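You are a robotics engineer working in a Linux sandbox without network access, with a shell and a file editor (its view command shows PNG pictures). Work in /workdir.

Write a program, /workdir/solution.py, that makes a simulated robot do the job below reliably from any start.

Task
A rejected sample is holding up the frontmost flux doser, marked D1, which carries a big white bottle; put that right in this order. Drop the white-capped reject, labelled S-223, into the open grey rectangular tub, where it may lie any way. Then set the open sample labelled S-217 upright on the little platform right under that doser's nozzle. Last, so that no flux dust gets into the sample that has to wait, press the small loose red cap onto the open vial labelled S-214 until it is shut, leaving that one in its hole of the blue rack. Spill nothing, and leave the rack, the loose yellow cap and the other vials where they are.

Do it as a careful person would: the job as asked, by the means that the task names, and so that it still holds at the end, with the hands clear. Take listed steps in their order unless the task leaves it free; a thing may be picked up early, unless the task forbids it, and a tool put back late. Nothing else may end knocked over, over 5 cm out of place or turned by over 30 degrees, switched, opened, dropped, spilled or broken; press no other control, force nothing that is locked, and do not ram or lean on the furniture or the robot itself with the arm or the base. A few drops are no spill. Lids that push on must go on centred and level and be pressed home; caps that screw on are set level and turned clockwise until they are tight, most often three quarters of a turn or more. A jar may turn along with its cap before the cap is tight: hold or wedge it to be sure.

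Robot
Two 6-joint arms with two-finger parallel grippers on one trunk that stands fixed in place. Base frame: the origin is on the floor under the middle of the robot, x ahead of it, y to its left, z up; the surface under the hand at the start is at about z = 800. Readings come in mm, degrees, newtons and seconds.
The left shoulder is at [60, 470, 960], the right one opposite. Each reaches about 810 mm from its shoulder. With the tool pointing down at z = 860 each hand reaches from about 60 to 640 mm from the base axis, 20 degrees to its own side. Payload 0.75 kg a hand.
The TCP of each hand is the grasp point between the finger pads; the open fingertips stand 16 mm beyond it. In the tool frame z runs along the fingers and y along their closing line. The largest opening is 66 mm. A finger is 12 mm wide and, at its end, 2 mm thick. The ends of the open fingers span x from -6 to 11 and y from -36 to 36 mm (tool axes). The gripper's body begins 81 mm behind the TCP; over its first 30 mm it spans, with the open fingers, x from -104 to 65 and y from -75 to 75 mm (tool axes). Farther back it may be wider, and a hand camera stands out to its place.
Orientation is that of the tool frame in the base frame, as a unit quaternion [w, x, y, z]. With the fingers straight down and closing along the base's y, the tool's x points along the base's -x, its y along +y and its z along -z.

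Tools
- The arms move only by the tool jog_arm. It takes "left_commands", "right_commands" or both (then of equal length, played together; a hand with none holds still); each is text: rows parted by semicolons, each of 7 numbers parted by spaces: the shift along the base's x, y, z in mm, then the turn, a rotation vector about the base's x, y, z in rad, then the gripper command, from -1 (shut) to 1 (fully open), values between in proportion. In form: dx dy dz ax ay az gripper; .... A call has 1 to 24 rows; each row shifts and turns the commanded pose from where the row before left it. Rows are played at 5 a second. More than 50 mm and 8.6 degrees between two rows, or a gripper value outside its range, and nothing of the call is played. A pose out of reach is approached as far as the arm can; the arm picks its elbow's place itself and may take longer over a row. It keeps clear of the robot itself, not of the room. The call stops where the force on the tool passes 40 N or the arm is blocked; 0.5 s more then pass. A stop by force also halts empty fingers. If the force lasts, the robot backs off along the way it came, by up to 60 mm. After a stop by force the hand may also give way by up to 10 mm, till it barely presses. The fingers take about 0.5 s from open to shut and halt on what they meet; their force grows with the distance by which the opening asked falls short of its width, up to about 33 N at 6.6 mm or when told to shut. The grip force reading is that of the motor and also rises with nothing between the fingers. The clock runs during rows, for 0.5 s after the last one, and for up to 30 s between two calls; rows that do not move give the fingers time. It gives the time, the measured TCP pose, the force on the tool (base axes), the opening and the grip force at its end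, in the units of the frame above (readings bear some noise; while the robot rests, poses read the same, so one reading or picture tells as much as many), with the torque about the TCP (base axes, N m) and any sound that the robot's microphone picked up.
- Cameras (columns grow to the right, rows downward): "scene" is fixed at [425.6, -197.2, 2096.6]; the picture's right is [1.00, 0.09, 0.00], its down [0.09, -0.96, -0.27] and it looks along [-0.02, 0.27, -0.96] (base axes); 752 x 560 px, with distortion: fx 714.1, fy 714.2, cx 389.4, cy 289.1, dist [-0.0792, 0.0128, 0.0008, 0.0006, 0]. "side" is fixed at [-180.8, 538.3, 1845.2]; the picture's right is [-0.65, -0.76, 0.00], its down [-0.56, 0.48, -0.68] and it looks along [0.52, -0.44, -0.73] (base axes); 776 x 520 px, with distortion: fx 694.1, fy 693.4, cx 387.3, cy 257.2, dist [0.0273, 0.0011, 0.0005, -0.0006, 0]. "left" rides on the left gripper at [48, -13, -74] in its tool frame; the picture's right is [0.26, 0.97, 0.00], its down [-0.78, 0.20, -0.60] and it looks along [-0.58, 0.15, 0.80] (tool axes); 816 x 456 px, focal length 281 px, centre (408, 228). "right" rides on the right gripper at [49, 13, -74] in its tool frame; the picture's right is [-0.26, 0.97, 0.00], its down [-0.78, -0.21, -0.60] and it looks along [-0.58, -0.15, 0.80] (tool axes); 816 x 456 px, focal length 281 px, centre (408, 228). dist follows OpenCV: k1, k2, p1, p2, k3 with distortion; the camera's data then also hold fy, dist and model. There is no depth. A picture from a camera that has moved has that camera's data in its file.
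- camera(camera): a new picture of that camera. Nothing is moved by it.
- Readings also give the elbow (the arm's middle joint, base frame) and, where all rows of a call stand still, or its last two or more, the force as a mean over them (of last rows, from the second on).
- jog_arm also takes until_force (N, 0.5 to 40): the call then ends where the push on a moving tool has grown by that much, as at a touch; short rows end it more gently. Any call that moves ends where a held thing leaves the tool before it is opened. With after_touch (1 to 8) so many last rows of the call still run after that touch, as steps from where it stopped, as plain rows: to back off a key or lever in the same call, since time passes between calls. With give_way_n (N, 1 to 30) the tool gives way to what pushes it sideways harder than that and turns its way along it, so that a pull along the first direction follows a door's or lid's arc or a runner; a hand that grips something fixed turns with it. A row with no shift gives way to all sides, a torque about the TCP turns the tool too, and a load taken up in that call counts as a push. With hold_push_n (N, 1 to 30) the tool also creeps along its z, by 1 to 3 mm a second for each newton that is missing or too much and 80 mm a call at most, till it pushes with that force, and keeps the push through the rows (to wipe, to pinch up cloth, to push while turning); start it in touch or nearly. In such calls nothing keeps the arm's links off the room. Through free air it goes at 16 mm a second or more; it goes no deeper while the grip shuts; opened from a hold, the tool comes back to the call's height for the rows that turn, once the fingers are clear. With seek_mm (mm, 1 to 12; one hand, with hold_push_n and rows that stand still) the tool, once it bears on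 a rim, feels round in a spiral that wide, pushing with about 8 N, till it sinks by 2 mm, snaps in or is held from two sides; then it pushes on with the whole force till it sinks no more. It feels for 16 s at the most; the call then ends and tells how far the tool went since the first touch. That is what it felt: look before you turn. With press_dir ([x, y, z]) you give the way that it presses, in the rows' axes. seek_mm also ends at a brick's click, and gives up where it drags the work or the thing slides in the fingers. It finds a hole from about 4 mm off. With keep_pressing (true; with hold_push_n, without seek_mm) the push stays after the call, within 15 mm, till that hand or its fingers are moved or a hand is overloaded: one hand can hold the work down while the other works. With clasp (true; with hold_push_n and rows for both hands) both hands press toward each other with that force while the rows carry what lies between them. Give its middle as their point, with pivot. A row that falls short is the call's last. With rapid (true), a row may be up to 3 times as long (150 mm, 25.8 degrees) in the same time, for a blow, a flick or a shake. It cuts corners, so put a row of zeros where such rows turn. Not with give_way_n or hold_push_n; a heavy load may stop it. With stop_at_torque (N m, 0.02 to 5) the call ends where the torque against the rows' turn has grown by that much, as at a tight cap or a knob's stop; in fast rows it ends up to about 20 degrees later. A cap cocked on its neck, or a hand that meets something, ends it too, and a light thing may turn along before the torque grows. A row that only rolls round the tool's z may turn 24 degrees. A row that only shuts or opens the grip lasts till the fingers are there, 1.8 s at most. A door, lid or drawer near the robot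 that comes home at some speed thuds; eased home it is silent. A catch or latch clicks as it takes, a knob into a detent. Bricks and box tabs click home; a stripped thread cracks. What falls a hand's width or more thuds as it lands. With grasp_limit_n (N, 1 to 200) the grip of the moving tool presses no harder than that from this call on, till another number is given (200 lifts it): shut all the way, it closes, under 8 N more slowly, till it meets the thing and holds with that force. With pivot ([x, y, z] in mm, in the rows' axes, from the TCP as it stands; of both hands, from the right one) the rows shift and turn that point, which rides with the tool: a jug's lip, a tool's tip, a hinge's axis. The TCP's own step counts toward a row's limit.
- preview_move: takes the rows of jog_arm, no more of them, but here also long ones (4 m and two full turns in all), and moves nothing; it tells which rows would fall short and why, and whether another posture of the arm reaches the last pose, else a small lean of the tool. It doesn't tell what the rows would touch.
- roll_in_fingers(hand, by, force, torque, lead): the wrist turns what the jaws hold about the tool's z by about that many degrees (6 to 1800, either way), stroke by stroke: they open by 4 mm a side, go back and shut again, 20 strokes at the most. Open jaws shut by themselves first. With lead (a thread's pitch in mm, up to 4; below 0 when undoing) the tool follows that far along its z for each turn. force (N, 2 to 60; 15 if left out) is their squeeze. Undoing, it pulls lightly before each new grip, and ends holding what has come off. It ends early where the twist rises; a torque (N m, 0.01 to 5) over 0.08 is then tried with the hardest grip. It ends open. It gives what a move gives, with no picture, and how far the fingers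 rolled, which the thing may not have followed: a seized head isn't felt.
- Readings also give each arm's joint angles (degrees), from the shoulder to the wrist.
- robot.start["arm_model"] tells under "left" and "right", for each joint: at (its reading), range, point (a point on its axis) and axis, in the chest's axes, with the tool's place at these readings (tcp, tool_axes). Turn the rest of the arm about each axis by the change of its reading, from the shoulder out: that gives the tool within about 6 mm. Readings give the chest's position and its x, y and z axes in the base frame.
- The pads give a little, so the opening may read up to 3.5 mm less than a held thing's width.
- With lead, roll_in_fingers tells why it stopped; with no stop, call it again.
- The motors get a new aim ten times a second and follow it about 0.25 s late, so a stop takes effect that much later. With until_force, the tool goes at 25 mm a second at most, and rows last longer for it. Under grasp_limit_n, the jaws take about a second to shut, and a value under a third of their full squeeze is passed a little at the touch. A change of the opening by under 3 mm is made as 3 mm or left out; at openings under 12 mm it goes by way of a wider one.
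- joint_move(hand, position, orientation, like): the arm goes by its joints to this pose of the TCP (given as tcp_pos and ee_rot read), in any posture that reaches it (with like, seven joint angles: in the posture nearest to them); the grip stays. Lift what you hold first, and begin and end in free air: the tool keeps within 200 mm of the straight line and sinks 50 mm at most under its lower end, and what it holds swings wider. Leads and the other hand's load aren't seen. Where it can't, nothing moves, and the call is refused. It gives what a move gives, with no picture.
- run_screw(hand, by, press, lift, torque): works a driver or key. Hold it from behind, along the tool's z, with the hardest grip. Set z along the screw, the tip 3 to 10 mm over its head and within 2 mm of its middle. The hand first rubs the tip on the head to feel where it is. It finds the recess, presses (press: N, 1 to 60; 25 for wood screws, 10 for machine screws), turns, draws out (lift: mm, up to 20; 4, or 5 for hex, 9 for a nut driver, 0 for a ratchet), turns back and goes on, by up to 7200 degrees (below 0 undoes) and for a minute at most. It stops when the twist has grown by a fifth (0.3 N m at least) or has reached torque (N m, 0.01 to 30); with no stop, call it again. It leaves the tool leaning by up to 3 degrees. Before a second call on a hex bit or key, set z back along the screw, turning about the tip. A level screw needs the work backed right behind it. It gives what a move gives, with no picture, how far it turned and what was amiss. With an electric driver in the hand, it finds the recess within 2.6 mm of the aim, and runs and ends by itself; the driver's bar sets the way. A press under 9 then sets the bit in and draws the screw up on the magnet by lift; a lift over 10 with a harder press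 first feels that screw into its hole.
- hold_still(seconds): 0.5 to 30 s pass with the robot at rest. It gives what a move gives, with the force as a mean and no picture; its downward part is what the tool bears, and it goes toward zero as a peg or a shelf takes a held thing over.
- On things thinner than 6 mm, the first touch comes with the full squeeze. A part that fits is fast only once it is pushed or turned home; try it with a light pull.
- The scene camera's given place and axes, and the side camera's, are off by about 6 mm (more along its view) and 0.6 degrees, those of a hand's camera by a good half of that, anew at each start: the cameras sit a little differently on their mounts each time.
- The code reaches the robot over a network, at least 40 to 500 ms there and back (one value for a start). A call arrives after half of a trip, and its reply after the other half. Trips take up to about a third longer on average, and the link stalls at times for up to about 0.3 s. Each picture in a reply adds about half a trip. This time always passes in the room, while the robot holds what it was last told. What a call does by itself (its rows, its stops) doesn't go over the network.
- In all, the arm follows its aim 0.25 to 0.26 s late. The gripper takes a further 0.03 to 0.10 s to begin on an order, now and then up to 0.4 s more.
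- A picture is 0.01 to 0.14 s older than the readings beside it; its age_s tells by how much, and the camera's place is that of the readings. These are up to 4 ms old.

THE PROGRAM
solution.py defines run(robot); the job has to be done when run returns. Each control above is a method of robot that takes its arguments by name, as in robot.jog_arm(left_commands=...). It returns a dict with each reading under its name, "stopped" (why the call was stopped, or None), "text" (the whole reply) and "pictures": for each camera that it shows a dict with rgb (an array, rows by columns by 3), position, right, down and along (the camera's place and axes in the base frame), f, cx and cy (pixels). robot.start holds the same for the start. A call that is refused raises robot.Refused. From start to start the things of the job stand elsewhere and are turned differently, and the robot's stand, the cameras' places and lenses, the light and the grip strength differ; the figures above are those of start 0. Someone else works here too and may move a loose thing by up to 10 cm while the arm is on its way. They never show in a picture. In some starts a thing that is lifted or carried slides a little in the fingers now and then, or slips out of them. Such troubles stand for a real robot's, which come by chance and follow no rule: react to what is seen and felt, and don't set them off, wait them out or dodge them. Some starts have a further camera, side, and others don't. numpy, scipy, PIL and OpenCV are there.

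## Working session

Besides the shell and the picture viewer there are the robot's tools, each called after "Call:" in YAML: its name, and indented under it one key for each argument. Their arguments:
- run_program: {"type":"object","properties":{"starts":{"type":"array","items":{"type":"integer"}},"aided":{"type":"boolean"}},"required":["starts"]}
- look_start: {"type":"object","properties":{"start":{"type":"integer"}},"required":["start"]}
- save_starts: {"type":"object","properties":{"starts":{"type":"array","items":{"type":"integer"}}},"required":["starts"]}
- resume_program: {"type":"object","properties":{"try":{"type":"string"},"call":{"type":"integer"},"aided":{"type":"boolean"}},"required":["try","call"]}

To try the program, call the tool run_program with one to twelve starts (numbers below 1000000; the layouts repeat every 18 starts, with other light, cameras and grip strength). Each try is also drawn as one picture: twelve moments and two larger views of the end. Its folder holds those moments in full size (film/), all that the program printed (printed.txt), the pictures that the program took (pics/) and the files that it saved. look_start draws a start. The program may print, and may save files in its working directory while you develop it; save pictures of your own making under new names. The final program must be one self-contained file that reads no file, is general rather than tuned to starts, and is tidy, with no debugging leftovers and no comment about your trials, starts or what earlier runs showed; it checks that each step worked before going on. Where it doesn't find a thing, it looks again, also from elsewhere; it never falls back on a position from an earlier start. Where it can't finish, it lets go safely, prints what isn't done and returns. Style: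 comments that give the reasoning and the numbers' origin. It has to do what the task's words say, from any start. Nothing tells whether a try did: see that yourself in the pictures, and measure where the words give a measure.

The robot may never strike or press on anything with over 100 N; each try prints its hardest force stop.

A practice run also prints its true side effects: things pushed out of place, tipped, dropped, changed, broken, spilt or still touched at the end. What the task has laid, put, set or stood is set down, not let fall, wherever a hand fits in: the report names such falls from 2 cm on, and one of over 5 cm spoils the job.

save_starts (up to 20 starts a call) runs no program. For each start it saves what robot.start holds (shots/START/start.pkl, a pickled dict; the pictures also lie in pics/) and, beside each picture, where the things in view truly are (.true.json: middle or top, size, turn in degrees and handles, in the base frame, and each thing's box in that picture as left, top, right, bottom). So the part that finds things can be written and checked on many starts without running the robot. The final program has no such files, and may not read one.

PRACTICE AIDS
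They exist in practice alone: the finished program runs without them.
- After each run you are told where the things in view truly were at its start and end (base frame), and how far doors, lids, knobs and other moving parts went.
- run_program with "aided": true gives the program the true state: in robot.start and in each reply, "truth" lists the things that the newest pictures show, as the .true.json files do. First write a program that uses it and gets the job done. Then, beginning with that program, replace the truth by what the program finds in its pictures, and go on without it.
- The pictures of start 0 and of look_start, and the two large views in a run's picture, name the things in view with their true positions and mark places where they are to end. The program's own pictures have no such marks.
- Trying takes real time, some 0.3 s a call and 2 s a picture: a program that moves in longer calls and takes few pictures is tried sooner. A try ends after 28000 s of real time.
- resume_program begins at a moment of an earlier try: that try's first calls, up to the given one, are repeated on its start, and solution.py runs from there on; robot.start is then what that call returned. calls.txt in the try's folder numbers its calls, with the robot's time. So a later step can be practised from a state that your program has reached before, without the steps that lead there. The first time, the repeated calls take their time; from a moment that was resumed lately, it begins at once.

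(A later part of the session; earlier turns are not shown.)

```bash
cd /workdir && cat src/c_find.py
```

```text
# ---------------------------------------------------------------------------
# Finding the things
# ---------------------------------------------------------------------------
# The machine's own frame has its origin on the floor under D1's nozzle, x away from the
# operator, y to the left. Its fixed parts were measured by triangulation from many views.
# Marks on the control panel: (colour, x, y, z, diameter).
PANEL_MARKS = [("yellow", -96.5, -389.8, 851.0, 59.0), ("red", -96.2, -389.8, 878.0, 38.0),
               ("red", -97.7, -108.9, 856.0, 36.0), ("green", -177.2, -297.3, 856.6, 21.0),
               ("blue", -177.3, -345.6, 856.8, 21.0)]
# Boxes round the fixed parts: (x0, x1, y0, y1, bottom, top).
FIXED_BOXES = {
    "panel": (-222, -56, -428, -70, 800, 853),
    "reset box": (-222, -150, -72, -15, 800, 853),
    "knobs": (-205, -72, -412, -22, 800, 884),
    "mixer foot": (-262, -160, 45, 175, 800, 811),
    "mixer column": (-262, -182, 66, 160, 800, 1100),
    "mixer plate": (-267, -178, 55, 170, 1090, 1108),
    "mixer head": (-272, -192, 69, 150, 1108, 1260),
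    "mixer clamp": (-285, -192, 125, 235, 1108, 1290),
    "dust hood": (-275, -178, 80, 470, 1290, 1700),
    "jars": (-176, -116, -825, -680, 800, 866),
    "doser column": (30, 190, 40, 130, 800, 1500),
    "platform": (-29, 25, -28, 75, 975, 1012),
    "barrel": (-22, 22, -22, 22, 1132, 1235),  # it is round: three boxes make up its section
    "barrel front": (-29, 29, -12, 12, 1132, 1235),
    "barrel side": (-12, 12, -29, 29, 1132, 1235),
    "doser block": (-38, 38, -38, 60, 1232, 1300),
    "bottle": (-75, 75, -75, 75, 1300, 1650),
    "second doser": (75, 160, -40, 75, 975, 1650),
    "hood": (-70, 1200, -1500, 600, 1480, 1900),
}
# The hand has to pass these by a few millimetres; the pitch of its grasp sees to that.
DOSER_PARTS = ("platform", "barrel", "barrel front", "barrel side", "doser block", "bottle")


class Machine:
    """Where the machine stands in the robot's frame."""

    def __init__(self, origin, yaw):
        self.origin, self.yaw = at_height(origin, 0), yaw
        self.turn = about(2, np.radians(yaw))

    def to_world(self, points):
        return np.asarray(points, float) @ self.turn.T + self.origin

    def to_own(self, points):
        return (np.asarray(points, float) - self.origin) @ self.turn

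    def free_bench(self, places, margin):
        """Which places lie on the bench in front of or beside the panel and the mixer."""
        x, y, _ = self.to_own(places).T
        free = (x > -520) & (x < -40) & (y > -850) & (y < 150)
        for x0, x1, y0, y1, bottom, _ in FIXED_BOXES.values():
            if bottom == BENCH_Z:
                free &= (x < x0 - margin) | (x > x1 + margin) | (y < y0 - margin) | (y > y1 + margin)
        return free

    def bench_places(self, step, height, margin):
        """A grid of places at this height over the free bench."""
        places = self.to_world(grid(np.arange(-520, -40, step), np.arange(-850, 150, step), [BENCH_Z + height]))
        return places[self.free_bench(places, margin)]

    def adopt(self, picture):
        """Correct a camera's place by the panel, if it shows, so that all cameras agree."""
        seen = find_machine(picture)
        if seen:
            picture.pos = self.to_world(seen.to_own(picture.pos))
            picture.axes = self.turn @ seen.turn.T @ picture.axes
        return picture


def find_machine(picture):
    """Lay the pattern of the panel's coloured marks over the picture's coloured patches."""
    seen = [[p for p, d in picture.blobs(colour, 0.28, z) if 0.7 * size < d < 1.35 * size]
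            for colour, _, _, z, size in PANEL_MARKS]
    model = np.array([complex(x, y) for _, x, y, _, _ in PANEL_MARKS])
    marks = [(k, complex(p[0], p[1])) for k, patches in enumerate(seen) for p in patches]
    best = []
    for i, a in marks:
        for j, b in marks:
            wanted = model[j] - model[i]
            if i >= j or abs(wanted) < 80 or abs(abs(b - a) - abs(wanted)) > 8:
                continue
            turn = np.exp(1j * np.angle((b - a) / wanted))
            agree = {k: p for k, p in marks if abs(a + (model[k] - model[i]) * turn - p) < 8}
            if len(agree) > len(best) and turn.real > 0:
                best = list(agree.items())
    if len(best) < 4:
        return None
    own, found = model[[k for k, _ in best]], np.array([p for _, p in best])
    yaw = np.angle(np.vdot(own - own.mean(), found - found.mean()))
    origin = found.mean() - own.mean() * np.exp(1j * yaw)
    return Machine((origin.real, origin.imag), float(np.degrees(yaw)))


def far_rim_outline(n=32):
    """From afar an open vial's rim shows as a thin bright ring."""
    return Outline(full=0.3).arc(VIAL_R - 0.2, 0, n, RIDGE)


def rim_outline(eye):
    """From near by it is a white band, 1.35 mm wide and 2.3 mm high. The origin is the middle of its top."""
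    return Outline(full=0.25).band(14.85, 16.2, -2.3, 0, 36, eye)


def far_tub_outline(yaw):
    """From afar the tub's rim is a thin line that is lighter than the tub's inside."""
    outline = Outline(full=0.2)
    for side in range(4):
        out, along = heading(yaw + 90 * side), heading(yaw + 90 * side + 90)
        far, half = (TUB_L / 2, TUB_W / 2)[::1 if side % 2 == 0 else -1]
        outline.line(out * (far - 1.2) - along * (half - 6), out * (far - 1.2) + along * (half - 6), out, 9, RIDGE)
    return outline


def tub_outline(eye, yaw):
    """From near by: the rim's inner edge, where the shade begins, and the silhouette. The wall is 3 mm thick."""
    outline = Outline(full=0.2)
    for side in range(4):
        out, along = heading(yaw + 90 * side), heading(yaw + 90 * side + 90)
        far, half = (TUB_L / 2, TUB_W / 2)[::1 if side % 2 == 0 else -1]
        end = along * (half - 7)
        outline.line(out * (far - 3) - end, out * (far - 3) + end, -out, 9)
        edge = out * far - UP * TUB_H * (eye @ out > far)
        outline.line(edge - end, edge + end, out, 7, EITHER)
    return outline


def find_tub(picture, places):
    """(score, middle of the opening, yaw) of the tub among these places at its rim's height."""
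    # Its inside is in deep shade: try the rim only where something dark shows in the opening.
    shade = picture.sample("grey", picture.project(places[:, None] + grid(span(20, 20), span(20, 20), [0])))
    places = places[np.sort(shade, axis=1)[:, 1] < np.median(picture.layers["grey"]) - 0.35]
    if len(places) == 0:
        return 0.0, None, 0.0
    width = max(1.6, 3.5 / picture.mm_per_pixel(places.mean(0)))
    tried = [peak + (yaw,) for yaw in range(0, 180, 5)
             for peak in peaks(places, far_tub_outline(yaw).scores(picture, places, width), 30, 2)]
    best = (0.0, None, 0.0)
    for _, place, coarse in sorted(tried, key=lambda t: -t[0])[:8]:
        near = place + grid(span(3, 1), span(3, 1), [0])
        for yaw in coarse + span(3, 1.5):
            score, place = peaks(near, far_tub_outline(yaw).scores(picture, near, width), 1, 1)[0]
            if score > best[0]:
                best = (score, place, float(yaw))
    return best


def find_rims(picture, places, count):
    """(score, middle) of the likeliest rims of open vials among these places."""
    width = max(1.8, 2.5 / picture.mm_per_pixel(places.mean(0)))
    found = []
    for _, place in peaks(places, far_rim_outline(16).scores(picture, places, width), 15, 3 * count):
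        near = place + grid(span(2, 0.5), span(2, 0.5), [0])
        found.append(peaks(near, far_rim_outline().scores(picture, near, width), 1, 1)[0])
    return sorted(found, key=lambda f: -f[0])[:count]


def find_rack(picture):
    """(middle of its top, yaw of its long side) of the blue patch that has the rack's size, or None.
    One end of it may lie outside the picture."""
    mask = (picture.layers["blue"] > 0.22).astype(np.uint8)
    for contour in cv2.findContours(mask, cv2.RETR_EXTERNAL, cv2.CHAIN_APPROX_SIMPLE)[0]:
        if cv2.contourArea(contour) < 500:
            continue
        top = picture.on_plane(contour, BENCH_Z + RACK_H)
        middle, (length, width), yaw = cv2.minAreaRect(top[:, :2].astype(np.float32))
        middle = at_height(middle, BENCH_Z + RACK_H)
        if abs(length - RACK_W) < abs(width - RACK_W):
            length, width, yaw = width, length, yaw + 90
        cut = ((contour[:, 0] == 0) | (contour[:, 0] == np.array(mask.shape[::-1]) - 1)).any(1)
        if cut.any() and RACK_PITCH < length < RACK_L:
            middle += heading(yaw) * np.sign((top[cut].mean(0) - middle) @ heading(yaw)) * (RACK_L - length) / 2
            length = RACK_L
        # Seen at a slant, its sides add to the patch.
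        if -10 < length - RACK_L < 35 and -10 < width - RACK_W < 35:
            return middle, yaw
    return None


def rack_holes(yaw):
    """The holes' middles, from the rack's."""
    return grid([-1.5, -0.5, 0.5, 1.5], [-0.5, 0.5], [0]) * RACK_PITCH @ about(2, np.radians(yaw)).T


def rims_outline(eye, middles):
    """Several rims at once, with their middles at these places from the origin."""
    outline = Outline(full=0.25)
    for middle in middles:
        ring = rim_outline(eye - middle)
        outline.add(ring.points + middle, ring.along, ring.out, STEP)
    return outline


def cap_outline(eye, colour="red"):
    """A cap's silhouette, from the middle of its top."""
    return Outline(colour, full=0.3).drum(CAP_R, -CAP_H, 0, 48, eye)


def find_caps(picture, colour, z):
    """The middles of the small round caps of this colour whose tops are at this height, the clearest first."""
    found = []
    for middle, size in picture.blobs(colour, 0.28, z):
        # Blur makes a bright patch on a dark ground look some 6 mm wider.
        if abs(size - 2 * CAP_R - 6) < 8:
            near = middle + grid(span(4, 0.5), span(4, 0.5), [0])
            scores = cap_outline(picture.pos - middle, colour).scores(picture, near, 2.5)
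            found.append((scores.max(), near[scores > scores.max() - 0.02].mean(0)))
    return [middle for score, middle in sorted(found, key=lambda f: -f[0]) if score > 0.7]


def white_cap_outline(eye, top=0.0):
    """The reject's cap seen from the side, from the middle of its top (or from that far under it)."""
    near = bearing(eye)
    outline = Outline(full=0.25).flanks(CAP_R, top - CAP_H + 1.5, top - 1, 4, eye)
    return outline.arc(CAP_R, top, 14, STEP, near, 65, UP).arc(CAP_R, top - CAP_H, 14, STEP, near, 55, -UP)


def doser_outline(eye, with_reject=False):
    """The doser's round parts about its axis, as a hand camera sees them from beside the cup.

    The cup is 48 mm wide and has a 36.6 mm bore; two chamfers meet in a ridge on top.
    """
    near = bearing(eye)
    outline = white_cap_outline(eye, SEAT_Z + VIAL_H + CAP_LID) if with_reject else Outline(full=0.25)
    outline.flanks(24.1, SEAT_Z - 3, CUP_TOP - 5, 10, eye)
    for side in (-1, 1):
        outline.arc(21.2, CUP_TOP, 5, STEP, near + side * 125, 10)
    if eye[2] - CUP_TOP > 0.17 * np.hypot(eye[0], eye[1]):  # only from there on the shady bore shows
        outline.arc(21.2, CUP_TOP, 12, STEP, near, 45, heading(near + 180))
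        outline.arc(18.3, CUP_TOP - 2.2, 22, STEP, near + 180, 85, -UP)
    outline.flanks(5.7, NOZZLE_TIP + 2, NOZZLE_TIP + 21, 8, eye, EITHER).arc(5.7, NOZZLE_TIP, 5, STEP, near, 50, -UP)
    return outline.flanks(30, 1142, 1177, 6, eye, EITHER).arc(30, 1135.4, 12, STEP, near, 65, -UP)


def finger_outline(gap):
    """The edges of both fingertips that the hand's own camera sees, in tool axes."""
    outline = Outline(full=0.2)
    for side in (-1, 1):
        for a, b, out, n in (((8.4, 3.8, 15), (14, 15, -12), (1, 0, 0), 12), ((6.9, 0, 16), (-0.1, 0, 16), (0, 0, 1), 6),
                             ((-1.6, 0, 14), (-15.9, 4, -25), (-1, 0, 0), 14)):
            outline.line(*((x, side * (gap / 2 + y), z) for x, y, z in (a, b)), out, n, EITHER)
    return outline
```

```bash
cd /workdir && cat src/d_arm.py
```

```text
# ---------------------------------------------------------------------------
# The arms
# ---------------------------------------------------------------------------
# A pose is (x, y, z, azimuth, pitch) in mm and degrees: the TCP, the compass direction in
# which the fingers lean, and how far they point down. They always close on the level.
def pose_of(point, azimuth, pitch):
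    return np.r_[point, azimuth, pitch].astype(float)


def shifted(pose, by):
    return pose + np.r_[by, 0, 0]


def tool_axes(pose):
    return about(2, np.radians(pose[..., 3])) @ about(1, np.radians(pose[..., 4] + 90))


def aimed(point, azimuth, pitch, held):
    """The pose that puts a place on the tool (held, in tool axes) at this point."""
    pose = pose_of(point, azimuth, pitch)
    return shifted(pose, -tool_axes(pose) @ held)


def between(a, b, mm, degrees):
    """Poses from just after a up to b, in steps no longer than these."""
    n = int(max(np.linalg.norm((b - a)[:3]) / mm, np.hypot(*(b - a)[3:]) / degrees)) + 1
    return a + (b - a) * np.arange(1, n + 1)[:, None] / n


def eased(a, b, mm):
    """Like between, with the last step split in three that get shorter."""
    poses = np.r_[[a], between(a, b, mm, mm / 4)]
    return np.r_[poses[1:-1], b + (poses[-2] - b) * np.array([[0.4], [0.12], [0]])]


class Linkage:
    """One arm's geometry, taken from the robot's own arm model.

    Joints, in radians: base, shoulder, elbow, forearm roll, wrist pitch, wrist roll.
    """

    def __init__(self, start, hand):
        model = start["arm_model"][hand]
        points = np.array(model["point"], float)
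        self.shoulder = np.array(start["chest position"]) + points[1]
        self.upper = np.linalg.norm(points[3] - points[1])
        self.fore = np.linalg.norm(points[5] - points[3])
        self.hand = np.linalg.norm(np.array(model["tcp"]) - points[5])

    def forward(self, q):
        """(elbow, wrist, TCP, tool axes) for joints q."""
        base = about(2, q[..., 0])
        elbow = self.shoulder + (base @ about(1, q[..., 1]))[..., 2] * self.upper
        forearm = base @ about(1, q[..., 1] + q[..., 2] - np.pi / 2)
        wrist = elbow + forearm[..., 0] * self.fore
        axes = forearm @ about(0, q[..., 3]) @ about(1, q[..., 4]) @ about(0, q[..., 5]) @ about(1, np.pi / 2)
        return elbow, wrist, wrist + axes[..., 2] * self.hand, axes

    def inverse(self, tcp, axes):
        """Joints with the elbow up and the wrist bent forward; the elbow is straight beyond reach."""
        w = tcp - axes[..., 2] * self.hand - self.shoulder
        d = np.linalg.norm(w, axis=-1)
        a, b = self.upper, self.fore
        base = np.arctan2(w[..., 1], w[..., 0])
        shoulder = np.arccos(w[..., 2] / d) - np.arccos(np.clip((a * a + d * d - b * b) / (2 * a * d), -1, 1))
        elbow = np.pi - np.arccos(np.clip((a * a + b * b - d * d) / (2 * a * b), -1, 1))
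        forearm = about(2, base) @ about(1, shoulder + elbow - np.pi / 2)
        m = np.swapaxes(forearm, -1, -2) @ axes @ about(1, -np.pi / 2)
        return np.stack([base, shoulder, elbow, np.arctan2(m[..., 1, 0], -m[..., 2, 0]),
                         np.arccos(np.clip(m[..., 0, 0], -1, 1)), np.arctan2(m[..., 0, 1], m[..., 0, 2])], -1)

    def levers(self, q):
        """The TCP's shift per radian of each joint, as columns."""
        return (self.forward(q + np.eye(6) * 1e-5)[2] - self.forward(q)[2]).T * 1e5

    def torques(self, q, point, force):
        """The joints' torques (N m) that make the place `point` of the tool push with this force."""
        _, _, tcp, axes = self.forward(np.r_[[q], q + np.eye(6) * 1e-5])
        places = tcp + axes @ point
        return (places[1:] - places[0]) @ force * 100

    @staticmethod
    def slack(q):
        """Degrees left to the nearest joint limit, to a straight elbow or to a straight wrist."""
        low, high = (-150, -80, 14, -170, 14, -170), (150, 78, 138, 170, 121, 170)
        q = np.degrees(q)
        return np.minimum(q - low, high - q).min(-1)

    @staticmethod
    def over_trunk(wrist):
        """Millimetres to spare between the wrist and the trunk's plate (x under 88, z under 882),
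        from which the robot keeps the wrist's middle 55 mm away."""
        return np.hypot(np.maximum(wrist[..., 0] - 88, 0), np.maximum(wrist[..., 2] - 882, 0)) - 55


def hand_hull(gap):
    """Points on the hand's outside in tool axes: (body, fingers). The sizes are those of the
    robot's description, and for the parts behind it as measured in the fixed cameras."""
    rail = grid([-26, 30], span(75, 18.75), [-108, -76])
    wrist = grid([-25, 25], [-32, 0, 32], [-215, -190, -165, -140, -115])
    bracket = np.array([(x, y, z) for y in (-23, 0, 23)
                        for x, z in ((-88, -92), (-106, -112), (-106, -132), (-75, -150), (-55, -112))])
    camera = grid([40, 65], [-26, 0, 26], [-95, -72])
    fingers = np.array([(x * side, (gap / 2 + y) * hand, z) for side in (-1, 1) for hand in (-1, 1)
                        for x, y, z in ((6, 2, 16), (11, 7, -6), (19, 15, -32), (28, 24, -58), (28, 0, -58))])
    return np.r_[rail, wrist, bracket, camera], fingers


class Room:
    """The obstacles, as upright boxes."""

    def __init__(self):
        self.boxes = {}

    def put_machine(self, machine):
        for name, (x0, x1, y0, y1, bottom, top) in FIXED_BOXES.items():
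            middle = machine.to_world([(x0 + x1) / 2, (y0 + y1) / 2, 0])
            self.put(name, middle, machine.yaw, x1 - x0, y1 - y0, top, bottom)

    def put(self, name, middle, yaw, length, width, top, bottom=BENCH_Z):
        self.boxes[name] = (at_height(middle, (top + bottom) / 2), about(2, np.radians(yaw)),
                            np.array([length, width, top - bottom]) / 2)

    def distance(self, points, ignore=()):
        nearest = np.full(points.shape[:-1], np.inf)
        flat = points.reshape(-1, 3)
        low, high = flat.min(0), flat.max(0)
        for name, (middle, turn, half) in self.boxes.items():
            extent = np.abs(turn) @ half + 120  # farther boxes do not matter
            if name in ignore or (middle + extent < low).any() or (middle - extent > high).any():
                continue
            over = np.abs((points - middle) @ turn) - half
            outside = np.sqrt((np.maximum(over, 0) ** 2).sum(-1))
            nearest = np.minimum(nearest, outside + np.minimum(over.max(-1), 0))
        return np.minimum(nearest, 120)


    """Something is not as expected: back off, look round anew and try the step again."""


class Stuck(Exception):
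    """A step cannot be done."""


class Held:
    """A round thing in the fingers: the middle of its underside and its axis, in tool axes."""

    def __init__(self, name, width, height, foot, axis):
        self.name, self.width, self.height, self.foot, self.axis = name, width, height, foot, axis

    @property
    def top(self):
        return self.foot + self.axis * self.height

    @property
    def pitch(self):
        """The tool's pitch at which the thing is upright."""
        return float(np.degrees(np.arctan2(-self.axis[2], -self.axis[0])))

    def upright(self, foot, azimuth):
        """The pose that stands the thing upright on this point."""
        return aimed(foot, azimuth, self.pitch, self.foot)

    def hull(self):
        frame = np.array([np.cross(self.axis, [0, 1, 0]), (0, 1, 0), self.axis])
        return self.foot + grid([-CAP_R, CAP_R], [-CAP_R, CAP_R], np.linspace(0, self.height, 3)) @ frame


class Arm:
    # The joints' friction leaves each joint behind its command. Rows: moving down (-) and up (+)
    # in angle; in degrees, as measured in slow steps. The shoulder's share when it lifts the arm
    # grows with the reach, and is added in lag().
    LAG = np.radians([[-0.05, 0.0, -0.6, -0.15, -0.25, 0.0], [0.15, -0.1, -0.1, 0.15, 0.1, 0.15]])
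    LIFT_LAG = np.radians(0.0048)  # per mm of reach
    STIFFNESS = np.array([170, 170, 330, 100, 110, 100])  # N m per rad, from pushes on the bench
    # The readings' errors are followed by a Kalman filter. Its state: the six joints' offsets
    # (degrees), then a shift (mm) and a turn (degrees) for the rest, which is mostly the fixed
    # camera's error. These are their spreads before anything has been seen.
    FIRST_DOUBT = np.array([0.8, 0.6, 0.8, 2.4, 1.5, 2.2, 10, 10, 4, 0.3, 0.3, 0.5])
    OPEN = 66.0

    def __init__(self, robot, hand):
        self.robot, self.hand = robot, hand
        self.link = Linkage(robot.start, hand)
        self.errors, self.doubt = np.zeros(12), np.diag(self.FIRST_DOUBT ** 2)
        self.learnt = np.zeros((2, 6))  # what this arm's lag has beyond LAG
        self.rising = np.ones(6, int)
        self.opening = self.OPEN
        self.held = None
        self.way_out = []  # poses that lead back into free air, the first one last
        self.mounts = []  # the camera's errors of place, as pictures of the fingers have shown them
        self.snapped = False
        self.read(robot.start)
        self.last_look = self.q
        self.command = self.q  # the joint angles that the robot aims at
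        self.pose = pose_of(self.tcp, bearing(self.axes[:, 1]) - 90, 90)
        self.gauge_camera(robot.start["pictures"][hand])

    def read(self, reply):
        w, x, y, z = reply[self.hand + "_ee_rot"]
        self.read_tcp = np.array(reply[self.hand + "_tcp_pos"], float)
        self.read_axes = Rotation.from_quat([x, y, z, w]).as_matrix()
        self.q = self.link.inverse(self.read_tcp, self.read_axes)
        self.read_joints = list(reply[self.hand + "_joint angles"])
        self.gap = reply[self.hand + "_finger_gap"]
        self.force = np.array(reply[self.hand + "_wrist_force"], float)
        self.snapped |= any("heard" in line and "snap" in line for line in reply["text"].splitlines())
        self.reply = reply  # DBG

    def true_pose(self, errors):
        """(TCP, tool axes) if the readings have these errors."""
        tcp, axes = self.link.forward(self.q + np.radians(errors[..., :6]))[2:]
        return tcp + errors[..., 6:9], Rotation.from_rotvec(errors[..., 9:], degrees=True).as_matrix() @ axes

    def joints(self, poses):
        """The joints' readings at which the tool truly has these poses."""
        turn = Rotation.from_rotvec(self.errors[9:], degrees=True).as_matrix()
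        q = self.link.inverse(poses[..., :3] - self.errors[6:9], turn.T @ tool_axes(poses))
        return q - np.radians(self.errors[:6])

    @property
    def tcp(self):
        return self.true_pose(self.errors)[0]

    @property
    def axes(self):
        return self.true_pose(self.errors)[1]

    @property
    def here(self):
        """The pose that the hand is at."""
        azimuth = self.pose[3] + (bearing(self.axes[:, 1]) - 90 - self.pose[3] + 180) % 360 - 180
        fingers = self.axes[:, 2]
        return pose_of(self.tcp, azimuth, np.degrees(np.arctan2(-fingers[2], fingers @ heading(azimuth))))

    def in_room(self, place):
        return self.tcp + self.axes @ place

    def in_hand(self, point):
        return self.axes.T @ (point - self.tcp)

    # --- seeing ---

    def slopes(self):
        """How the TCP (rows 0 to 2) and the tool's turn (rows 3 to 5) change with each of the errors."""
        tcp, axes = self.true_pose(self.errors + np.eye(12) * 1e-3)
        return np.c_[tcp - self.tcp, Rotation.from_matrix(axes @ self.axes.T).as_rotvec(degrees=True)].T * 1e3

    def believe(self, slopes, surprise, noise, gate=np.inf):
        """Take a measurement into the filter, unless it is more than `gate` spreads off."""
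        inverse = np.linalg.inv(slopes @ self.doubt @ slopes.T + np.eye(3) * noise ** 2)
        if surprise @ inverse @ surprise > gate ** 2:
            return False
        gain = self.doubt @ slopes.T @ inverse
        self.errors, self.doubt = self.errors + gain @ surprise, self.doubt - gain @ slopes @ self.doubt
        return True

    def unsettle(self, mm, degrees):
        """Grow less sure of the hand's place and turn. Heights are known better than the rest."""
        self.doubt = self.doubt + np.diag(np.r_[np.zeros(6), mm, mm, 0.6 * mm, degrees, degrees, degrees] ** 2)

    def spread(self):
        """How far the TCP may be from where it is believed, in mm (one standard deviation)."""
        slopes = self.slopes()[:3]
        return float(np.sqrt(np.linalg.eigvalsh(slopes @ self.doubt @ slopes.T).max()))

    def gauge_camera(self, data):
        """The camera sits some millimetres off its given place: the open fingers show how."""
        if self.gap > 45 and len(self.mounts) < 7:
            picture = Picture(data)
            picture.pos = self.read_axes.T @ (picture.pos - self.read_tcp)
            picture.axes = self.read_axes.T @ picture.axes
            share, offset = locate(picture, lambda eye: finger_outline(self.gap), np.zeros(3), 10)
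            note("    fingers", self.hand, share, offset)  # DBG
            if share > 0.8:
                self.mounts.append(offset)

    def look(self, bench_yaw):
        """A picture from this hand, with the camera's true place and axes."""
        data = self.robot.camera(camera=self.hand)["pictures"][self.hand]
        self.gauge_camera(data)
        picture = Picture(data)
        # Joint offsets leave some 4 mm and a quarter of a degree unexplained after a long move.
        moved = min(np.degrees(np.linalg.norm(self.q - self.last_look)), 60)
        self.unsettle(0.5 + 0.06 * moved, 0.03 + 0.004 * moved)
        self.last_look = self.q
        turn = picture.true_turn(bench_yaw)
        if turn is not None:
            surprise = Rotation.from_matrix(turn @ self.read_axes @ self.axes.T).as_rotvec(degrees=True)
            if not self.believe(self.slopes()[3:], surprise, 0.15, gate=5):
                note("    OUTLIER", surprise)  # DBG
                self.unsettle(0, 0.3)  # slanted edges can mislead; if it keeps coming, it is true
        mount = np.median(self.mounts, 0) if self.mounts else 0
        picture.pos = self.in_room(self.read_axes.T @ (picture.pos - self.read_tcp) - mount)
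        picture.axes = self.axes @ self.read_axes.T @ picture.axes
        note("    turn", None if turn is None else surprise)  # DBG
        keep(picture, self, bench_yaw)  # DBG
        return picture

    def fix(self, picture, by):
        """The picture showed a thing of known place so far off: the hand is the other way."""
        eye, axes = self.in_hand(picture.pos), self.axes.T @ picture.axes
        self.believe(self.slopes()[:3], -by, 0.2)
        picture.pos, picture.axes = self.in_room(eye), self.axes @ axes
        note("    fix", by, "errors", self.errors)  # DBG

    # --- planning ---

    def clearance(self, room, poses, ignore=(), fingers=True, gap=None):
        """For each pose, the least distance of arm, hand and load from the obstacles;
        negative where the arm cannot take the pose."""
        q = self.joints(poses)
        elbow, wrist = (p + self.errors[6:9] for p in self.link.forward(q + np.radians(self.errors[:6]))[:2])
        # Balls along the links: (share of the link, radius).
        upper, fore = np.array([(0.5, 30), (0.75, 30), (1, 52)]), np.array(
            [(0.15, 48), (0.3, 42), (0.45, 22), (0.6, 22), (0.72, 34), (0.86, 38), (1, 38)])
        balls = np.concatenate([a[..., None, :] + (b - a)[..., None, :] * parts[:, :1] for a, b, parts in
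                                ((self.link.shoulder + 0 * elbow, elbow, upper), (elbow, wrist, fore))], -2)
        body, tips = hand_hull(max(self.gap, self.opening) if gap is None else gap)
        hull = np.vstack([body] + [tips] * fingers + ([self.held.hull()] if fingers and self.held else []))
        hull = poses[..., None, :3] + hull @ np.swapaxes(tool_axes(poses), -1, -2)
        radii = np.r_[upper[:, 1], fore[:, 1], np.zeros(hull.shape[-2])]
        points = np.concatenate([balls, hull], -2)
        free = room.distance(points, ignore)
        if "bench" not in ignore:
            free = np.minimum(free, points[..., 2] - BENCH_Z)
        slack = np.minimum(self.link.slack(q), self.link.over_trunk(self.link.forward(q)[1]))
        return np.where(slack < 0, slack - 50, (free - radii).min(-1))

    def best(self, room, plans, ignore=(), cost=0.0, enough=25.0, **hull):
        """(clearance, plan) of the best of these plans, each a list of poses."""
        plans = np.array(plans)
        free = self.clearance(room, plans, ignore, **hull).min(1)
        slack = self.link.slack(self.joints(plans)).min(1)
        k = (np.minimum(free, enough) + 0.4 * np.minimum(slack, 20) - cost).argmax()
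        return float(free[k]), plans[k]

    def route(self, room, goal, margin=40.0):
        """Corners of a short way to the goal that keeps the margin where it can."""
        start = self.here
        ends = np.minimum(self.clearance(room, np.array([start, goal])), margin)

        def cost(a, b):
            poses = between(a, b, 15, 5)
            # Near either end no more room can be asked for than there is at that end.
            wanted = np.minimum(margin, np.minimum(*(room_there - 2 + 0.25 * np.linalg.norm(poses[:, :3] - end[:3], axis=1)
                                                     for room_there, end in zip(ends, (start, goal)))))
            free = self.clearance(room, poses)
            jumps = np.abs(np.diff(self.joints(np.r_[[a], poses]), axis=0)).max() > 0.6
            if jumps or (free < np.minimum(wanted, 12)).any() or (free < -50).any():
                return np.inf
            return len(poses) + (np.maximum(wanted - free, 0) ** 2).sum() / 25

        direct = cost(start, goal)
        if direct < len(between(start, goal, 15, 5)) + 2:
            return [goal]
        # Otherwise search a graph of free poses scattered round both ends, and above them.
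        random = np.random.default_rng(0)
        nodes = start + (goal - start) * random.choice([0, 0, 0.25, 0.5, 0.75, 1, 1], (900, 1))
        size = random.uniform(0.1, 1, (900, 1))
        nodes += size * random.uniform([-220, -220, -30, -50, -25], [120, 220, 380, 50, 25], (900, 5))
        if self.held:  # it keeps its lean
            nodes[:, 4] = np.clip(nodes[:, 4], *sorted((start[4], goal[4])))
        raised = [shifted(end, UP * h) for end in (start, goal) for h in (50, 100, 170)]
        nodes = np.r_[raised, nodes]
        nodes = np.r_[[start, goal], nodes[self.clearance(room, nodes) > 0.7 * margin][:130]]
        # Edges start at their bare length and are only checked once a shortest way uses them.
        steps = np.abs(nodes[:, None] - nodes)
        costs = np.maximum(np.linalg.norm(steps[..., :3], axis=2) / 15, np.hypot(steps[..., 3], steps[..., 4]) / 5)
        costs += np.maximum(np.abs(self.joints(nodes)[:, None] - self.joints(nodes)).max(2) - 3.3, 0) * 1e3 + 1
        checked = {}
        best = (direct, [goal])
        for _ in range(1500):
            before = dijkstra(costs, indices=0, return_predecessors=True)[1]
            way = [1]
            while way[0] > 0:
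                way.insert(0, before[way[0]])
            if way[0] < 0:
                break
            edges = list(zip(way, way[1:]))
            if sum(costs[e] for e in edges) * 1.25 >= best[0]:
                break
            for i, j in edges:
                if (i, j) not in checked:
                    checked[i, j] = costs[i, j] = cost(nodes[i], nodes[j]) + 1
            total = sum(costs[e] for e in edges)
            if total < best[0]:
                best = (total, list(nodes[way[1:]]))
        if not np.isfinite(best[0]):
            raise Stuck("the %s arm finds no free way" % self.hand)
        return best[1]

    # --- moving ---

    def lag(self, q, rising):
        lag = (self.LAG + self.learnt)[rising, np.arange(6)]
        if not rising[1]:
            lag[1] -= self.LIFT_LAG * apart(self.link.forward(q)[2], self.link.shoulder)
        return lag

    def rows(self, commands):
        """These joint commands as rows of jog_arm, each with the command that it ends at."""
        rows, last = [], self.command
        for q in commands:
            (p0, p1), (r0, r1) = self.link.forward(np.array([last, q]))[2:]
            shift, turn = p1 - p0, Rotation.from_matrix(r1 @ r0.T).as_rotvec()
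            n = int(max(np.linalg.norm(shift) / 48, np.linalg.norm(turn) / 0.145)) + 1  # the limits of a row
            text = " ".join("%.5f" % v for v in (*shift / n, *turn / n, 2 * self.opening / self.OPEN - 1))
            rows += [(text, last + (q - last) * (k + 1) / n) for k in range(n)]
            last = q
        return rows

    def anchor(self):
        """Make the robot's command known. Rows only shift it, and at the start and after a stop it
        lies up to a centimetre from the readings; a joint move to the present pose pins it."""
        self.command = self.q + self.resting(self.q)
        tcp, axes = self.link.forward(self.command)[2:]
        x, y, z, w = Rotation.from_matrix(axes).as_quat().tolist()
        try:
            self.read(self.robot.joint_move(hand=self.hand, position=tcp.tolist(), orientation=[w, x, y, z],
                                            like=self.read_joints))
        except self.robot.Refused:
            note("REFUSED anchor")  # DBG
            pass  # then the offset is learnt along with the lag

    def send(self, commands):
        """Play these joint commands. Returns why the robot stopped early, or None."""
        rows = self.rows(commands)
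        for k in range(0, len(rows), 24):
            call = rows[k:k + 24]
            reply = self.robot.jog_arm(**{self.hand + "_commands": ";".join(text for text, _ in call)})
            self.read(reply)
            self.command = call[-1][1]
            trace(self, reply)  # DBG
            if reply["stopped"] or "out of reach" in reply["text"]:
                note("stopped", reply["stopped"], [l for l in reply["text"].splitlines() if "reach" in l])  # DBG
                self.anchor()
                return reply["stopped"] or "out of reach"
        return None

    def resting(self, q):
        """The lag in the middle of the friction's band, where the joints do not creep."""
        return (self.lag(q, np.zeros(6, int)) + self.lag(q, np.ones(6, int))) / 2

    def drive(self, path, learn=True):
        """Go through these joint angles with each joint's command led by its lag."""
        commands, last, rising = [], self.q, self.rising
        command, since = self.command, self.q  # since: where each joint last turned back
        for q in path:
            moves = np.abs(q - last) > 0.0004
            now = np.where(moves, q > last, rising).astype(int)
            since = np.where(now != rising, last, since)
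            if moves[1] and abs((last + self.lag(last, now) - command)[1]) > 0.012:
                # Take up the shoulder's wide band before the other joints set off.
                band = np.eye(6)[1] * (last + self.lag(last, now) - command)
                commands += [command + band * share for share in (0.65, 0.9)]
            rising, last = now, np.where(moves, q, last)
            command = np.where(moves, q + self.lag(q, rising), command)
            commands.append(command)
        self.rising = rising
        stopped = self.send(commands + [command, command])  # the arm follows late, and swings in
        if learn and not stopped:
            self.learnt[rising, np.arange(6)] += 0.6 * np.where(np.abs(last - since) > 0.0004, last - self.q, 0)
            self.learnt = np.clip(self.learnt, -0.025, 0.025)
        return stopped

    def follow(self, poses, touch=False):
        """Go through these poses. Unless a touch is intended, a stop means that something is amiss."""
        self.pose = np.array(poses[-1], float)
        stopped = self.drive(self.joints(np.asarray(poses)), learn=not touch)
        note("    follow", self.hand, self.pose, "err", self.tcp - self.pose[:3], "F", self.force, "gap", self.gap)  # DBG
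        self.check_hold()
        if stopped and not touch:
            raise Again(stopped)

    def slide(self, goal, step=12.0, touch=False):
        """A straight move that slows down at its end."""
        self.follow(eased(self.here, goal, step), touch)

    def settle(self, tolerance=1.0, rise=0.0, tries=8):
        """Close in on the present pose, on the level to the tolerance and in height to twice that.

        In small steps the joints stick and then jump by half a degree, but after a run-up of a
        degree or so they land within about 0.5 mm of where they did before. So the three large
        joints repeat the same run-up with a corrected aim, while the wrist stays as it is.
        """
        inward = heading(bearing(self.link.shoulder - self.tcp))
        run_up = inward * 9 + np.cross(UP, inward) * 7 + UP * rise
        for left in range(tries, -1, -1):
            miss = self.pose[:3] - self.tcp
            near = max(np.hypot(miss[0], miss[1]), abs(miss[2]) / 2) < tolerance
            if near or not left:
                return near
            way = miss + run_up * np.array([[0.5], [1], [1], [0.7], [0.45], [0.25], [0.12], [0.04], [0]])
            steps = np.linalg.solve(self.link.levers(self.q)[:, :3], way.T).T
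            stopped = self.drive(self.q + np.pad(steps, ((0, 0), (0, 3))))
            if stopped:
                raise Again(stopped)
            note("      trim", 3, "err", self.tcp - self.pose[:3])  # DBG

    def travel(self, room, goal, step=30.0):
        poses, last = [], self.here
        for corner in self.route(room, goal):
            poses += list(eased(last, corner, step))  # slowing down keeps the corner sharp
            last = corner
        self.follow(poses)

    def relax(self):
        """Take off what the command presses beyond a touch; the joints' friction keeps the hand there."""
        self.send([self.q + self.resting(self.q)] * 2)

    def press(self, place, most):
        """Push this place of the tool straight down, harder step by step, till something snaps,
        the force reads `most` or what is pushed gives way.

        The joints give like springs, the wrist most, so a command that just lies lower would also
        skid sideways. Each joint is led by the torque that the push asks of it instead.
        """
        base, spot, sideways = self.q + self.resting(self.q), self.in_room(place), np.zeros(3)
        for newtons in range(10, 57, 4):
            lead = self.link.torques(self.q, place, sideways - UP * newtons) / self.STIFFNESS
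            stopped = self.send([base + lead] * 2)
            sideways -= 0.8 * at_height(self.in_room(place) - spot, 0)  # newtons per mm of drift
            note("    press", newtons, "F", self.force, "drift", self.in_room(place) - spot, self.snapped, truly(self, "vial cap", spot))  # DBG
            if self.snapped or stopped or self.force[2] > most or self.in_room(place)[2] < spot[2] - 6:
                break
        self.relax()

    def open(self, opening, rows=3):
        self.opening, self.held = opening, None
        self.send([self.command] * rows)

    def grasp(self, name, foot, width, height):
        """Shut the fingers on an upright round thing that stands on this point; they centre it."""
        held = Held(name, width, height, self.in_hand(foot) * [1, 0, 1], self.axes.T @ UP)
        self.open(width + 8, 2)  # first most of the way, so that they do not knock it
        self.open(0, 4)
        self.held = held
        self.check_hold()

    def check_hold(self):
        """The fingers must stand apart by the held thing's width; their pads give by up to 3.5 mm."""
        if self.held and not -5 < self.gap - self.held.width < 2:
            name = self.held.name
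            self.open(self.held.width + 20)
            raise Again("%s is not in the fingers" % name)
```

```bash
cd /workdir && cat src/e_job.py | sed -n 1,290p
```

```text
# ---------------------------------------------------------------------------
# The job
# ---------------------------------------------------------------------------
SIDE_PITCH = 25.0  # the hand then passes 19 mm under the doser's barrel, and its camera 19 mm over the bench
CAP_PITCH = 65.0  # steep enough for the hand's camera to clear the bench and the rack's vials
FINGERTIP = np.array([4.5, 0.0, 16.0])  # the middle of the fingers' ends, in tool axes
FINGER_EDGE = np.array([8.3, 0.0, 16.0])  # their lowest point while the hand leans
PARKING = {"left": (230, 520, 1150), "right": (230, -520, 1150)}  # beside the bench, out of the cameras' way
ATTEMPTS = 6


class Job:
    def __init__(self, robot):
        self.robot = robot
        self.left, self.right = Arm(robot, "left"), Arm(robot, "right")
        self.room, self.machine = Room(), None
        self.spot_machine(Picture(robot.start["pictures"]["scene"]))
        # Where things were last seen: the middles of the tub's opening, of rims and of the cap's top.
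        self.tub = self.tub_yaw = self.sample = self.cap = self.waiting = self.rims = None
        self.cap_is_on = self.sample_is_set = False

    # --- looking round ---

    def look(self, arm):
        return arm.look(self.machine.yaw if self.machine else 0.0)

    def back_out(self, arm):
        while arm.way_out:
            arm.slide(arm.way_out.pop(), 8)

    def park(self, arm):
        self.back_out(arm)
        parked = pose_of(PARKING[arm.hand], 0, arm.held.pitch if arm.held else 90)  # nothing held is tipped
        if arm.held:
            parked[0] += 130 * np.cos(np.radians(parked[4]))  # so that the wrist has room
        if np.abs(arm.here - parked).max() > 15:
            arm.travel(self.room, parked)

    def views(self):
        """Pictures of the bench: from the fixed cameras first, then from the empty hands held over it."""
        for camera in ("scene", "side"):
            if camera in self.robot.start["pictures"]:
                picture = Picture(self.robot.camera(camera=camera)["pictures"][camera])
                keep(picture)  # DBG
                yield picture
        for arm, side in ((self.left, 1), (self.right, -1)):
            if not arm.held:
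                for y in (260, 40):
                    arm.travel(self.room, pose_of((300, side * y, 1130), -side * 20, 97))
                    yield self.look(arm)
                self.park(arm)

    def survey(self, *needed):
        """Find the loose things anew, with both arms out of the way."""
        self.park(self.left)
        self.park(self.right)
        # The rack comes before S-217, whose rim looks like those in the rack.
        spotters = {"the tub": self.spot_tub, "the rack": self.spot_rack, "S-214": self.spot_waiting,
                    "S-217": self.spot_sample, "the red cap": self.spot_cap}
        for picture in self.views():
            if self.machine or self.spot_machine(picture):
                self.machine.adopt(picture)
                spotters = {name: spot for name, spot in spotters.items() if not spot(picture)}
            note("survey: missing", list(spotters), "tub", self.tub, self.tub_yaw, "sample", self.sample, "cap", self.cap, "waiting", self.waiting)  # DBG
            missing = [name for name in needed if name in spotters]
            if not missing:
                self.park(self.left)
                self.park(self.right)
                return
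        raise Stuck("cannot find " + " and ".join(missing))

    def spot_machine(self, picture):
        self.machine = find_machine(picture)
        if self.machine:
            self.room.put_machine(self.machine)
        return self.machine is not None

    def spot_tub(self, picture):
        score, middle, yaw = find_tub(picture, self.machine.bench_places(3, TUB_H, 25))
        if score > 0.65:
            self.tub, self.tub_yaw = middle, yaw
            self.room.put("tub", middle, yaw, TUB_L, TUB_W, BENCH_Z + TUB_H)
        return score > 0.65

    def spot_rack(self, picture):
        rack = find_rack(picture)
        if rack:
            self.room.put("rack", *rack, RACK_L, RACK_W, BENCH_Z + RACK_FLOOR + VIAL_H + CAP_LID)
        return rack is not None

    def spot_sample(self, picture):
        """S-217 is the one open vial that stands on the bench itself."""
        if "rack" not in self.room.boxes:
            return False
        places = self.machine.bench_places(2, VIAL_H, 10)
        score, rim = find_rims(picture, places[self.room.distance(places - UP * 30, ["sample"]) > 8], 1)[0]
        if score > 0.65:
            self.sample = rim
            self.room.put("sample", rim, 0, 2 * VIAL_R, 2 * VIAL_R, BENCH_Z + VIAL_H)
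        return score > 0.65

    def spot_cap(self, picture):
        caps = [cap for cap in find_caps(picture, "red", BENCH_Z + CAP_H)
                if self.machine.free_bench(cap[None], 10)[0] and self.room.distance(cap[None])[0] > 8]
        if caps:
            self.cap = caps[0]
        return bool(caps) or self.cap_is_on

    def spot_waiting(self, picture):
        """The samples stand in the rack's front row, with the blanks behind them. S-214 is the
        one that is open, or on which the red cap has been laid."""
        rack = find_rack(picture)
        if rack is None:
            return False
        middle, yaw = rack
        holes = at_height(middle, BENCH_Z + RACK_FLOOR + VIAL_H) + rack_holes(yaw)
        places = (holes[:, None] + grid(span(7.5, 1.5), span(7.5, 1.5), [0])).reshape(-1, 3)
        rims = [rim for score, rim in find_rims(picture, places, 6) if score > 0.65]
        caps = [cap - UP * CAP_LID for cap in find_caps(picture, "red", holes[0, 2] + CAP_LID)
                if np.linalg.norm(holes - cap, axis=1).min() < 14]
        back = heading(yaw + 90) * np.sign(heading(yaw + 90) @ heading(self.machine.yaw))
        front = [vial for vial in caps or rims if (vial - middle) @ back < 0]
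        if front and rims:
            self.waiting, self.rims, self.cap_is_on = front[0], np.array(rims), bool(caps)
        return bool(front and rims)

    def sight(self, arm, outline_from, place, least, name, extra=5.0, needed=True):
        """Fix the hand's position on a thing that should be at this place, and return the picture.

        It is only looked for as far off as the readings' error can explain, or `extra` mm more:
        beyond that it has been moved, and the fixed camera has to tell where to.
        """
        picture = self.look(arm)
        reach = 2.5 * arm.spread() + extra
        share, found = locate(picture, outline_from, place, reach, min(reach, 18))
        note("  sight", name, share, found - place, "reach %.0f" % reach)  # DBG
        if share > least and np.linalg.norm(found - place) < reach:
            arm.fix(picture, found - place)
        elif needed:
            arm.unsettle(8, 0.3)
            raise Again("%s is not seen where it was" % name)
        return picture

    def gauge(self, arm, picture, outline_from, searches, least):
        """Measure by its top how the held thing sits: it shifts as the fingers shut, and may slide
        or turn between them. Searches: (mm, degrees), tried in turn."""
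        held = arm.held
        for reach, lean in searches:
            upright = Rotation.align_vectors([arm.axes @ held.axis], [UP])[0].as_matrix()
            share, top, turn = locate_leaning(picture, outline_from, arm.in_room(held.top), reach, upright, arm.axes[:, 1], lean)
            axis = arm.axes.T @ turn[:, 2]
            note("  gauge", share, "top", arm.in_hand(top) - held.top, "lean", float(np.degrees(np.arcsin(np.cross(held.axis, axis)[1]))))  # DBG
            if share > least:
                held.foot, held.axis = arm.in_hand(top) - axis * held.height, axis
                return True
        return False

    def set_down(self, arm, wanted=lambda spot: True):
        """Stand what the arm holds on the nearest free and wanted spot of the bench."""
        self.back_out(arm)
        held = arm.held
        spots = self.machine.to_world(grid(np.arange(-440, -279, 40), np.arange(-640, 41, 40), [BENCH_Z]))
        spots = spots[self.room.distance(spots + UP * 30) > 50]
        if self.cap is not None and held.name != "the red cap":
            spots = spots[np.linalg.norm(spots - self.cap, axis=1) > 90]
        for spot in spots[np.argsort(np.linalg.norm(spots - arm.tcp, axis=1))]:
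            azimuths = span(120, 10)
            plans = [[held.upright(spot + UP * up, azimuth) for up in (0, 25, 55)] for azimuth in azimuths]
            free, (down, hover, above) = arm.best(self.room, plans, ["bench"], 0.02 * np.abs(azimuths - arm.pose[3]), gap=56)
            if free > 24 and wanted(spot):
                break
        else:
            raise Stuck("there is no free spot for %s" % held.name)
        note("set down", down)  # DBG
        arm.travel(self.room, hover)
        arm.way_out = [above]
        arm.slide(shifted(down, -UP * 8), 3, touch=True)  # past any error of height, so that it stands
        arm.relax()
        arm.open(56, 4)
        self.back_out(arm)

    # --- at the doser ---

    def fix_on_doser(self, least, with_reject=False, **how):
        return self.sight(self.left, lambda eye: doser_outline(eye, with_reject), self.machine.origin, least, "D1", **how)

    def doser_azimuth(self, height, pitch):
        """The direction from which the arm has most room to reach a vial in the cup at this height."""
        seat = self.machine.origin + UP * (SEAT_Z + height)
        plans = [[pose_of(seat - heading(azimuth) * back + UP * up, azimuth, pitch) for back, up in ((4, 0), (4, 21), (50, 21))]
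                 for azimuth in np.arange(0, 61, 2.5) + self.machine.yaw]
        free, plan = self.left.best(self.room, plans, DOSER_PARTS, enough=50, fingers=False)
        note("doser plan", free, plan[0])  # DBG
        if free < 5:
            raise Stuck("D1 is out of reach")
        return plan[0, 3]

    def view_doser(self):
        """Look at the doser from 130 mm off, well clear of it whatever the readings' error."""
        arm = self.left
        arm.open(arm.OPEN, 1)
        views = [[pose_of(self.machine.origin + UP * 1055 - heading(azimuth) * 130, azimuth, SIDE_PITCH)]
                 for azimuth in np.arange(10, 70, 5) + self.machine.yaw]
        arm.travel(self.room, arm.best(self.room, views, enough=60)[1][0])
        return self.fix_on_doser(0.55, extra=25)

    def stands_in_cup(self, picture, outline_from, height, least):
        """Whether the picture shows a vial's top where it is when the vial stands in the cup, whose
        bore leaves it 3 mm of play."""
        expected = self.machine.origin + UP * (SEAT_Z + height)
        share, top = locate(picture, outline_from, expected, 10)
        note("  in cup", share, top - expected)  # DBG
        return share > least and apart(top, expected) < 7 and abs(top[2] - expected[2]) < 3

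    # --- step 1: the reject ---

    def take_reject(self):
        arm, seat, height = self.left, self.machine.origin + UP * SEAT_Z, VIAL_H + CAP_LID
        self.view_doser()
        azimuth = self.doser_azimuth(40, SIDE_PITCH)
        grasp = pose_of(seat + UP * 40 - heading(azimuth) * 4, azimuth, SIDE_PITCH)
        outside = shifted(grasp, -heading(azimuth) * 50)
        arm.travel(self.room, outside)
        if not self.stands_in_cup(self.fix_on_doser(0.4, True), white_cap_outline, height, 0.6):
            raise Again("S-223 does not stand under the nozzle")
        arm.way_out = [outside]
        arm.slide(grasp)
        self.fix_on_doser(0.25, True, needed=False)
        arm.settle(1.5)
        arm.grasp("S-223", seat, 2 * VIAL_R, height)
        # The cup is 14.5 mm deep and the nozzle is 25 mm over the cap: the lift has to end in between.
        arm.way_out = [shifted(outside, UP * 19), shifted(grasp, UP * 19)]
        lifted = 0.0
        for _ in range(4):
            arm.slide(shifted(arm.here, UP * (18.5 - lifted)), 6)
            picture = self.fix_on_doser(0.2, needed=False)
            share, top = locate(picture, white_cap_outline, arm.in_room(arm.held.top), 15)
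            if share > 0.65:
                arm.held.foot = arm.in_hand(top) - arm.held.axis * height
            lifted = arm.in_room(arm.held.foot)[2] - SEAT_Z
            note("  lifted", share, float(lifted), arm.held.foot, truly(arm, "rejected sample vial", seat))  # DBG
            if lifted > 16:
                break
        arm.way_out = [shifted(arm.here, UP * (19.5 - lifted) - heading(azimuth) * 50)]
        self.back_out(arm)

    def drop_reject(self):
        arm = self.left
        outward = bearing(self.tub - arm.link.shoulder)
        options = grid(outward + span(60, 10), [90, 80, 70, 60])

        def plan(azimuth, pitch):
            """A view with the tub beside the vial in the picture; one into the opening, past the
            vial's foot; over the opening; and down till the foot is 10 mm inside."""
            return [aimed(self.tub, azimuth, pitch, [0, 85, 95])] + [
                aimed(self.tub + UP * up - heading(azimuth) * back, azimuth, 40, arm.held.foot)
                for up, back in ((22, 40), (18, 0), (-10, 0))]

        awkward = (90 - options[:, 1]) * 0.2 + np.abs(options[:, 0] - outward - 30) * 0.05
        free, (view, peek, hover, low) = arm.best(self.room, [plan(*o) for o in options], ["tub"], awkward, enough=40)
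        note("tub plan", free, view)  # DBG
        arm.travel(self.room, view)
        self.sight(arm, lambda eye: tub_outline(eye, self.tub_yaw), self.tub, 0.5, "the tub")
        arm.follow(np.r_[between(arm.here, shifted(peek, UP * 30), 25, 6), eased(shifted(peek, UP * 30), peek, 12)])
        picture = self.look(arm)
        note("  peek", *(lambda r: (r[0], r[1] - self.tub))(locate(picture, lambda eye: tub_outline(eye, self.tub_yaw), self.tub, 10)))  # DBG
        arm.way_out = [shifted(hover, UP * 20)]
        arm.follow(np.r_[eased(arm.here, hover, 12), eased(hover, low, 12)])
        note("  low", truly(arm, "rejected sample vial", self.tub), truly(arm, "reject tub", self.tub))  # DBG
        arm.open(arm.OPEN, 4)

    def remove_reject(self):
        self.survey("the tub")
        if not self.left.held:
            self.take_reject()
        self.drop_reject()

    # --- step 2: S-217 ---

    def vial_grasp(self, rim, pitch, enough=25.0):
        """(clearance, poses) of the best grasp 14 mm under this rim, and of the way down to it."""
        azimuths = span(120, 5)
        plans = [[pose_of(rim + UP * (up - 14) - heading(azimuth) * 4 * (pitch < 45), azimuth, pitch) for up in (0, 25, 55)]
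                 for azimuth in azimuths]
        awkward = 0.02 * np.abs(azimuths - bearing(rim - self.left.link.shoulder))
        return self.left.best(self.room, plans, ["sample", "bench"], awkward, enough, gap=56)

    def take_sample(self, plan):
```

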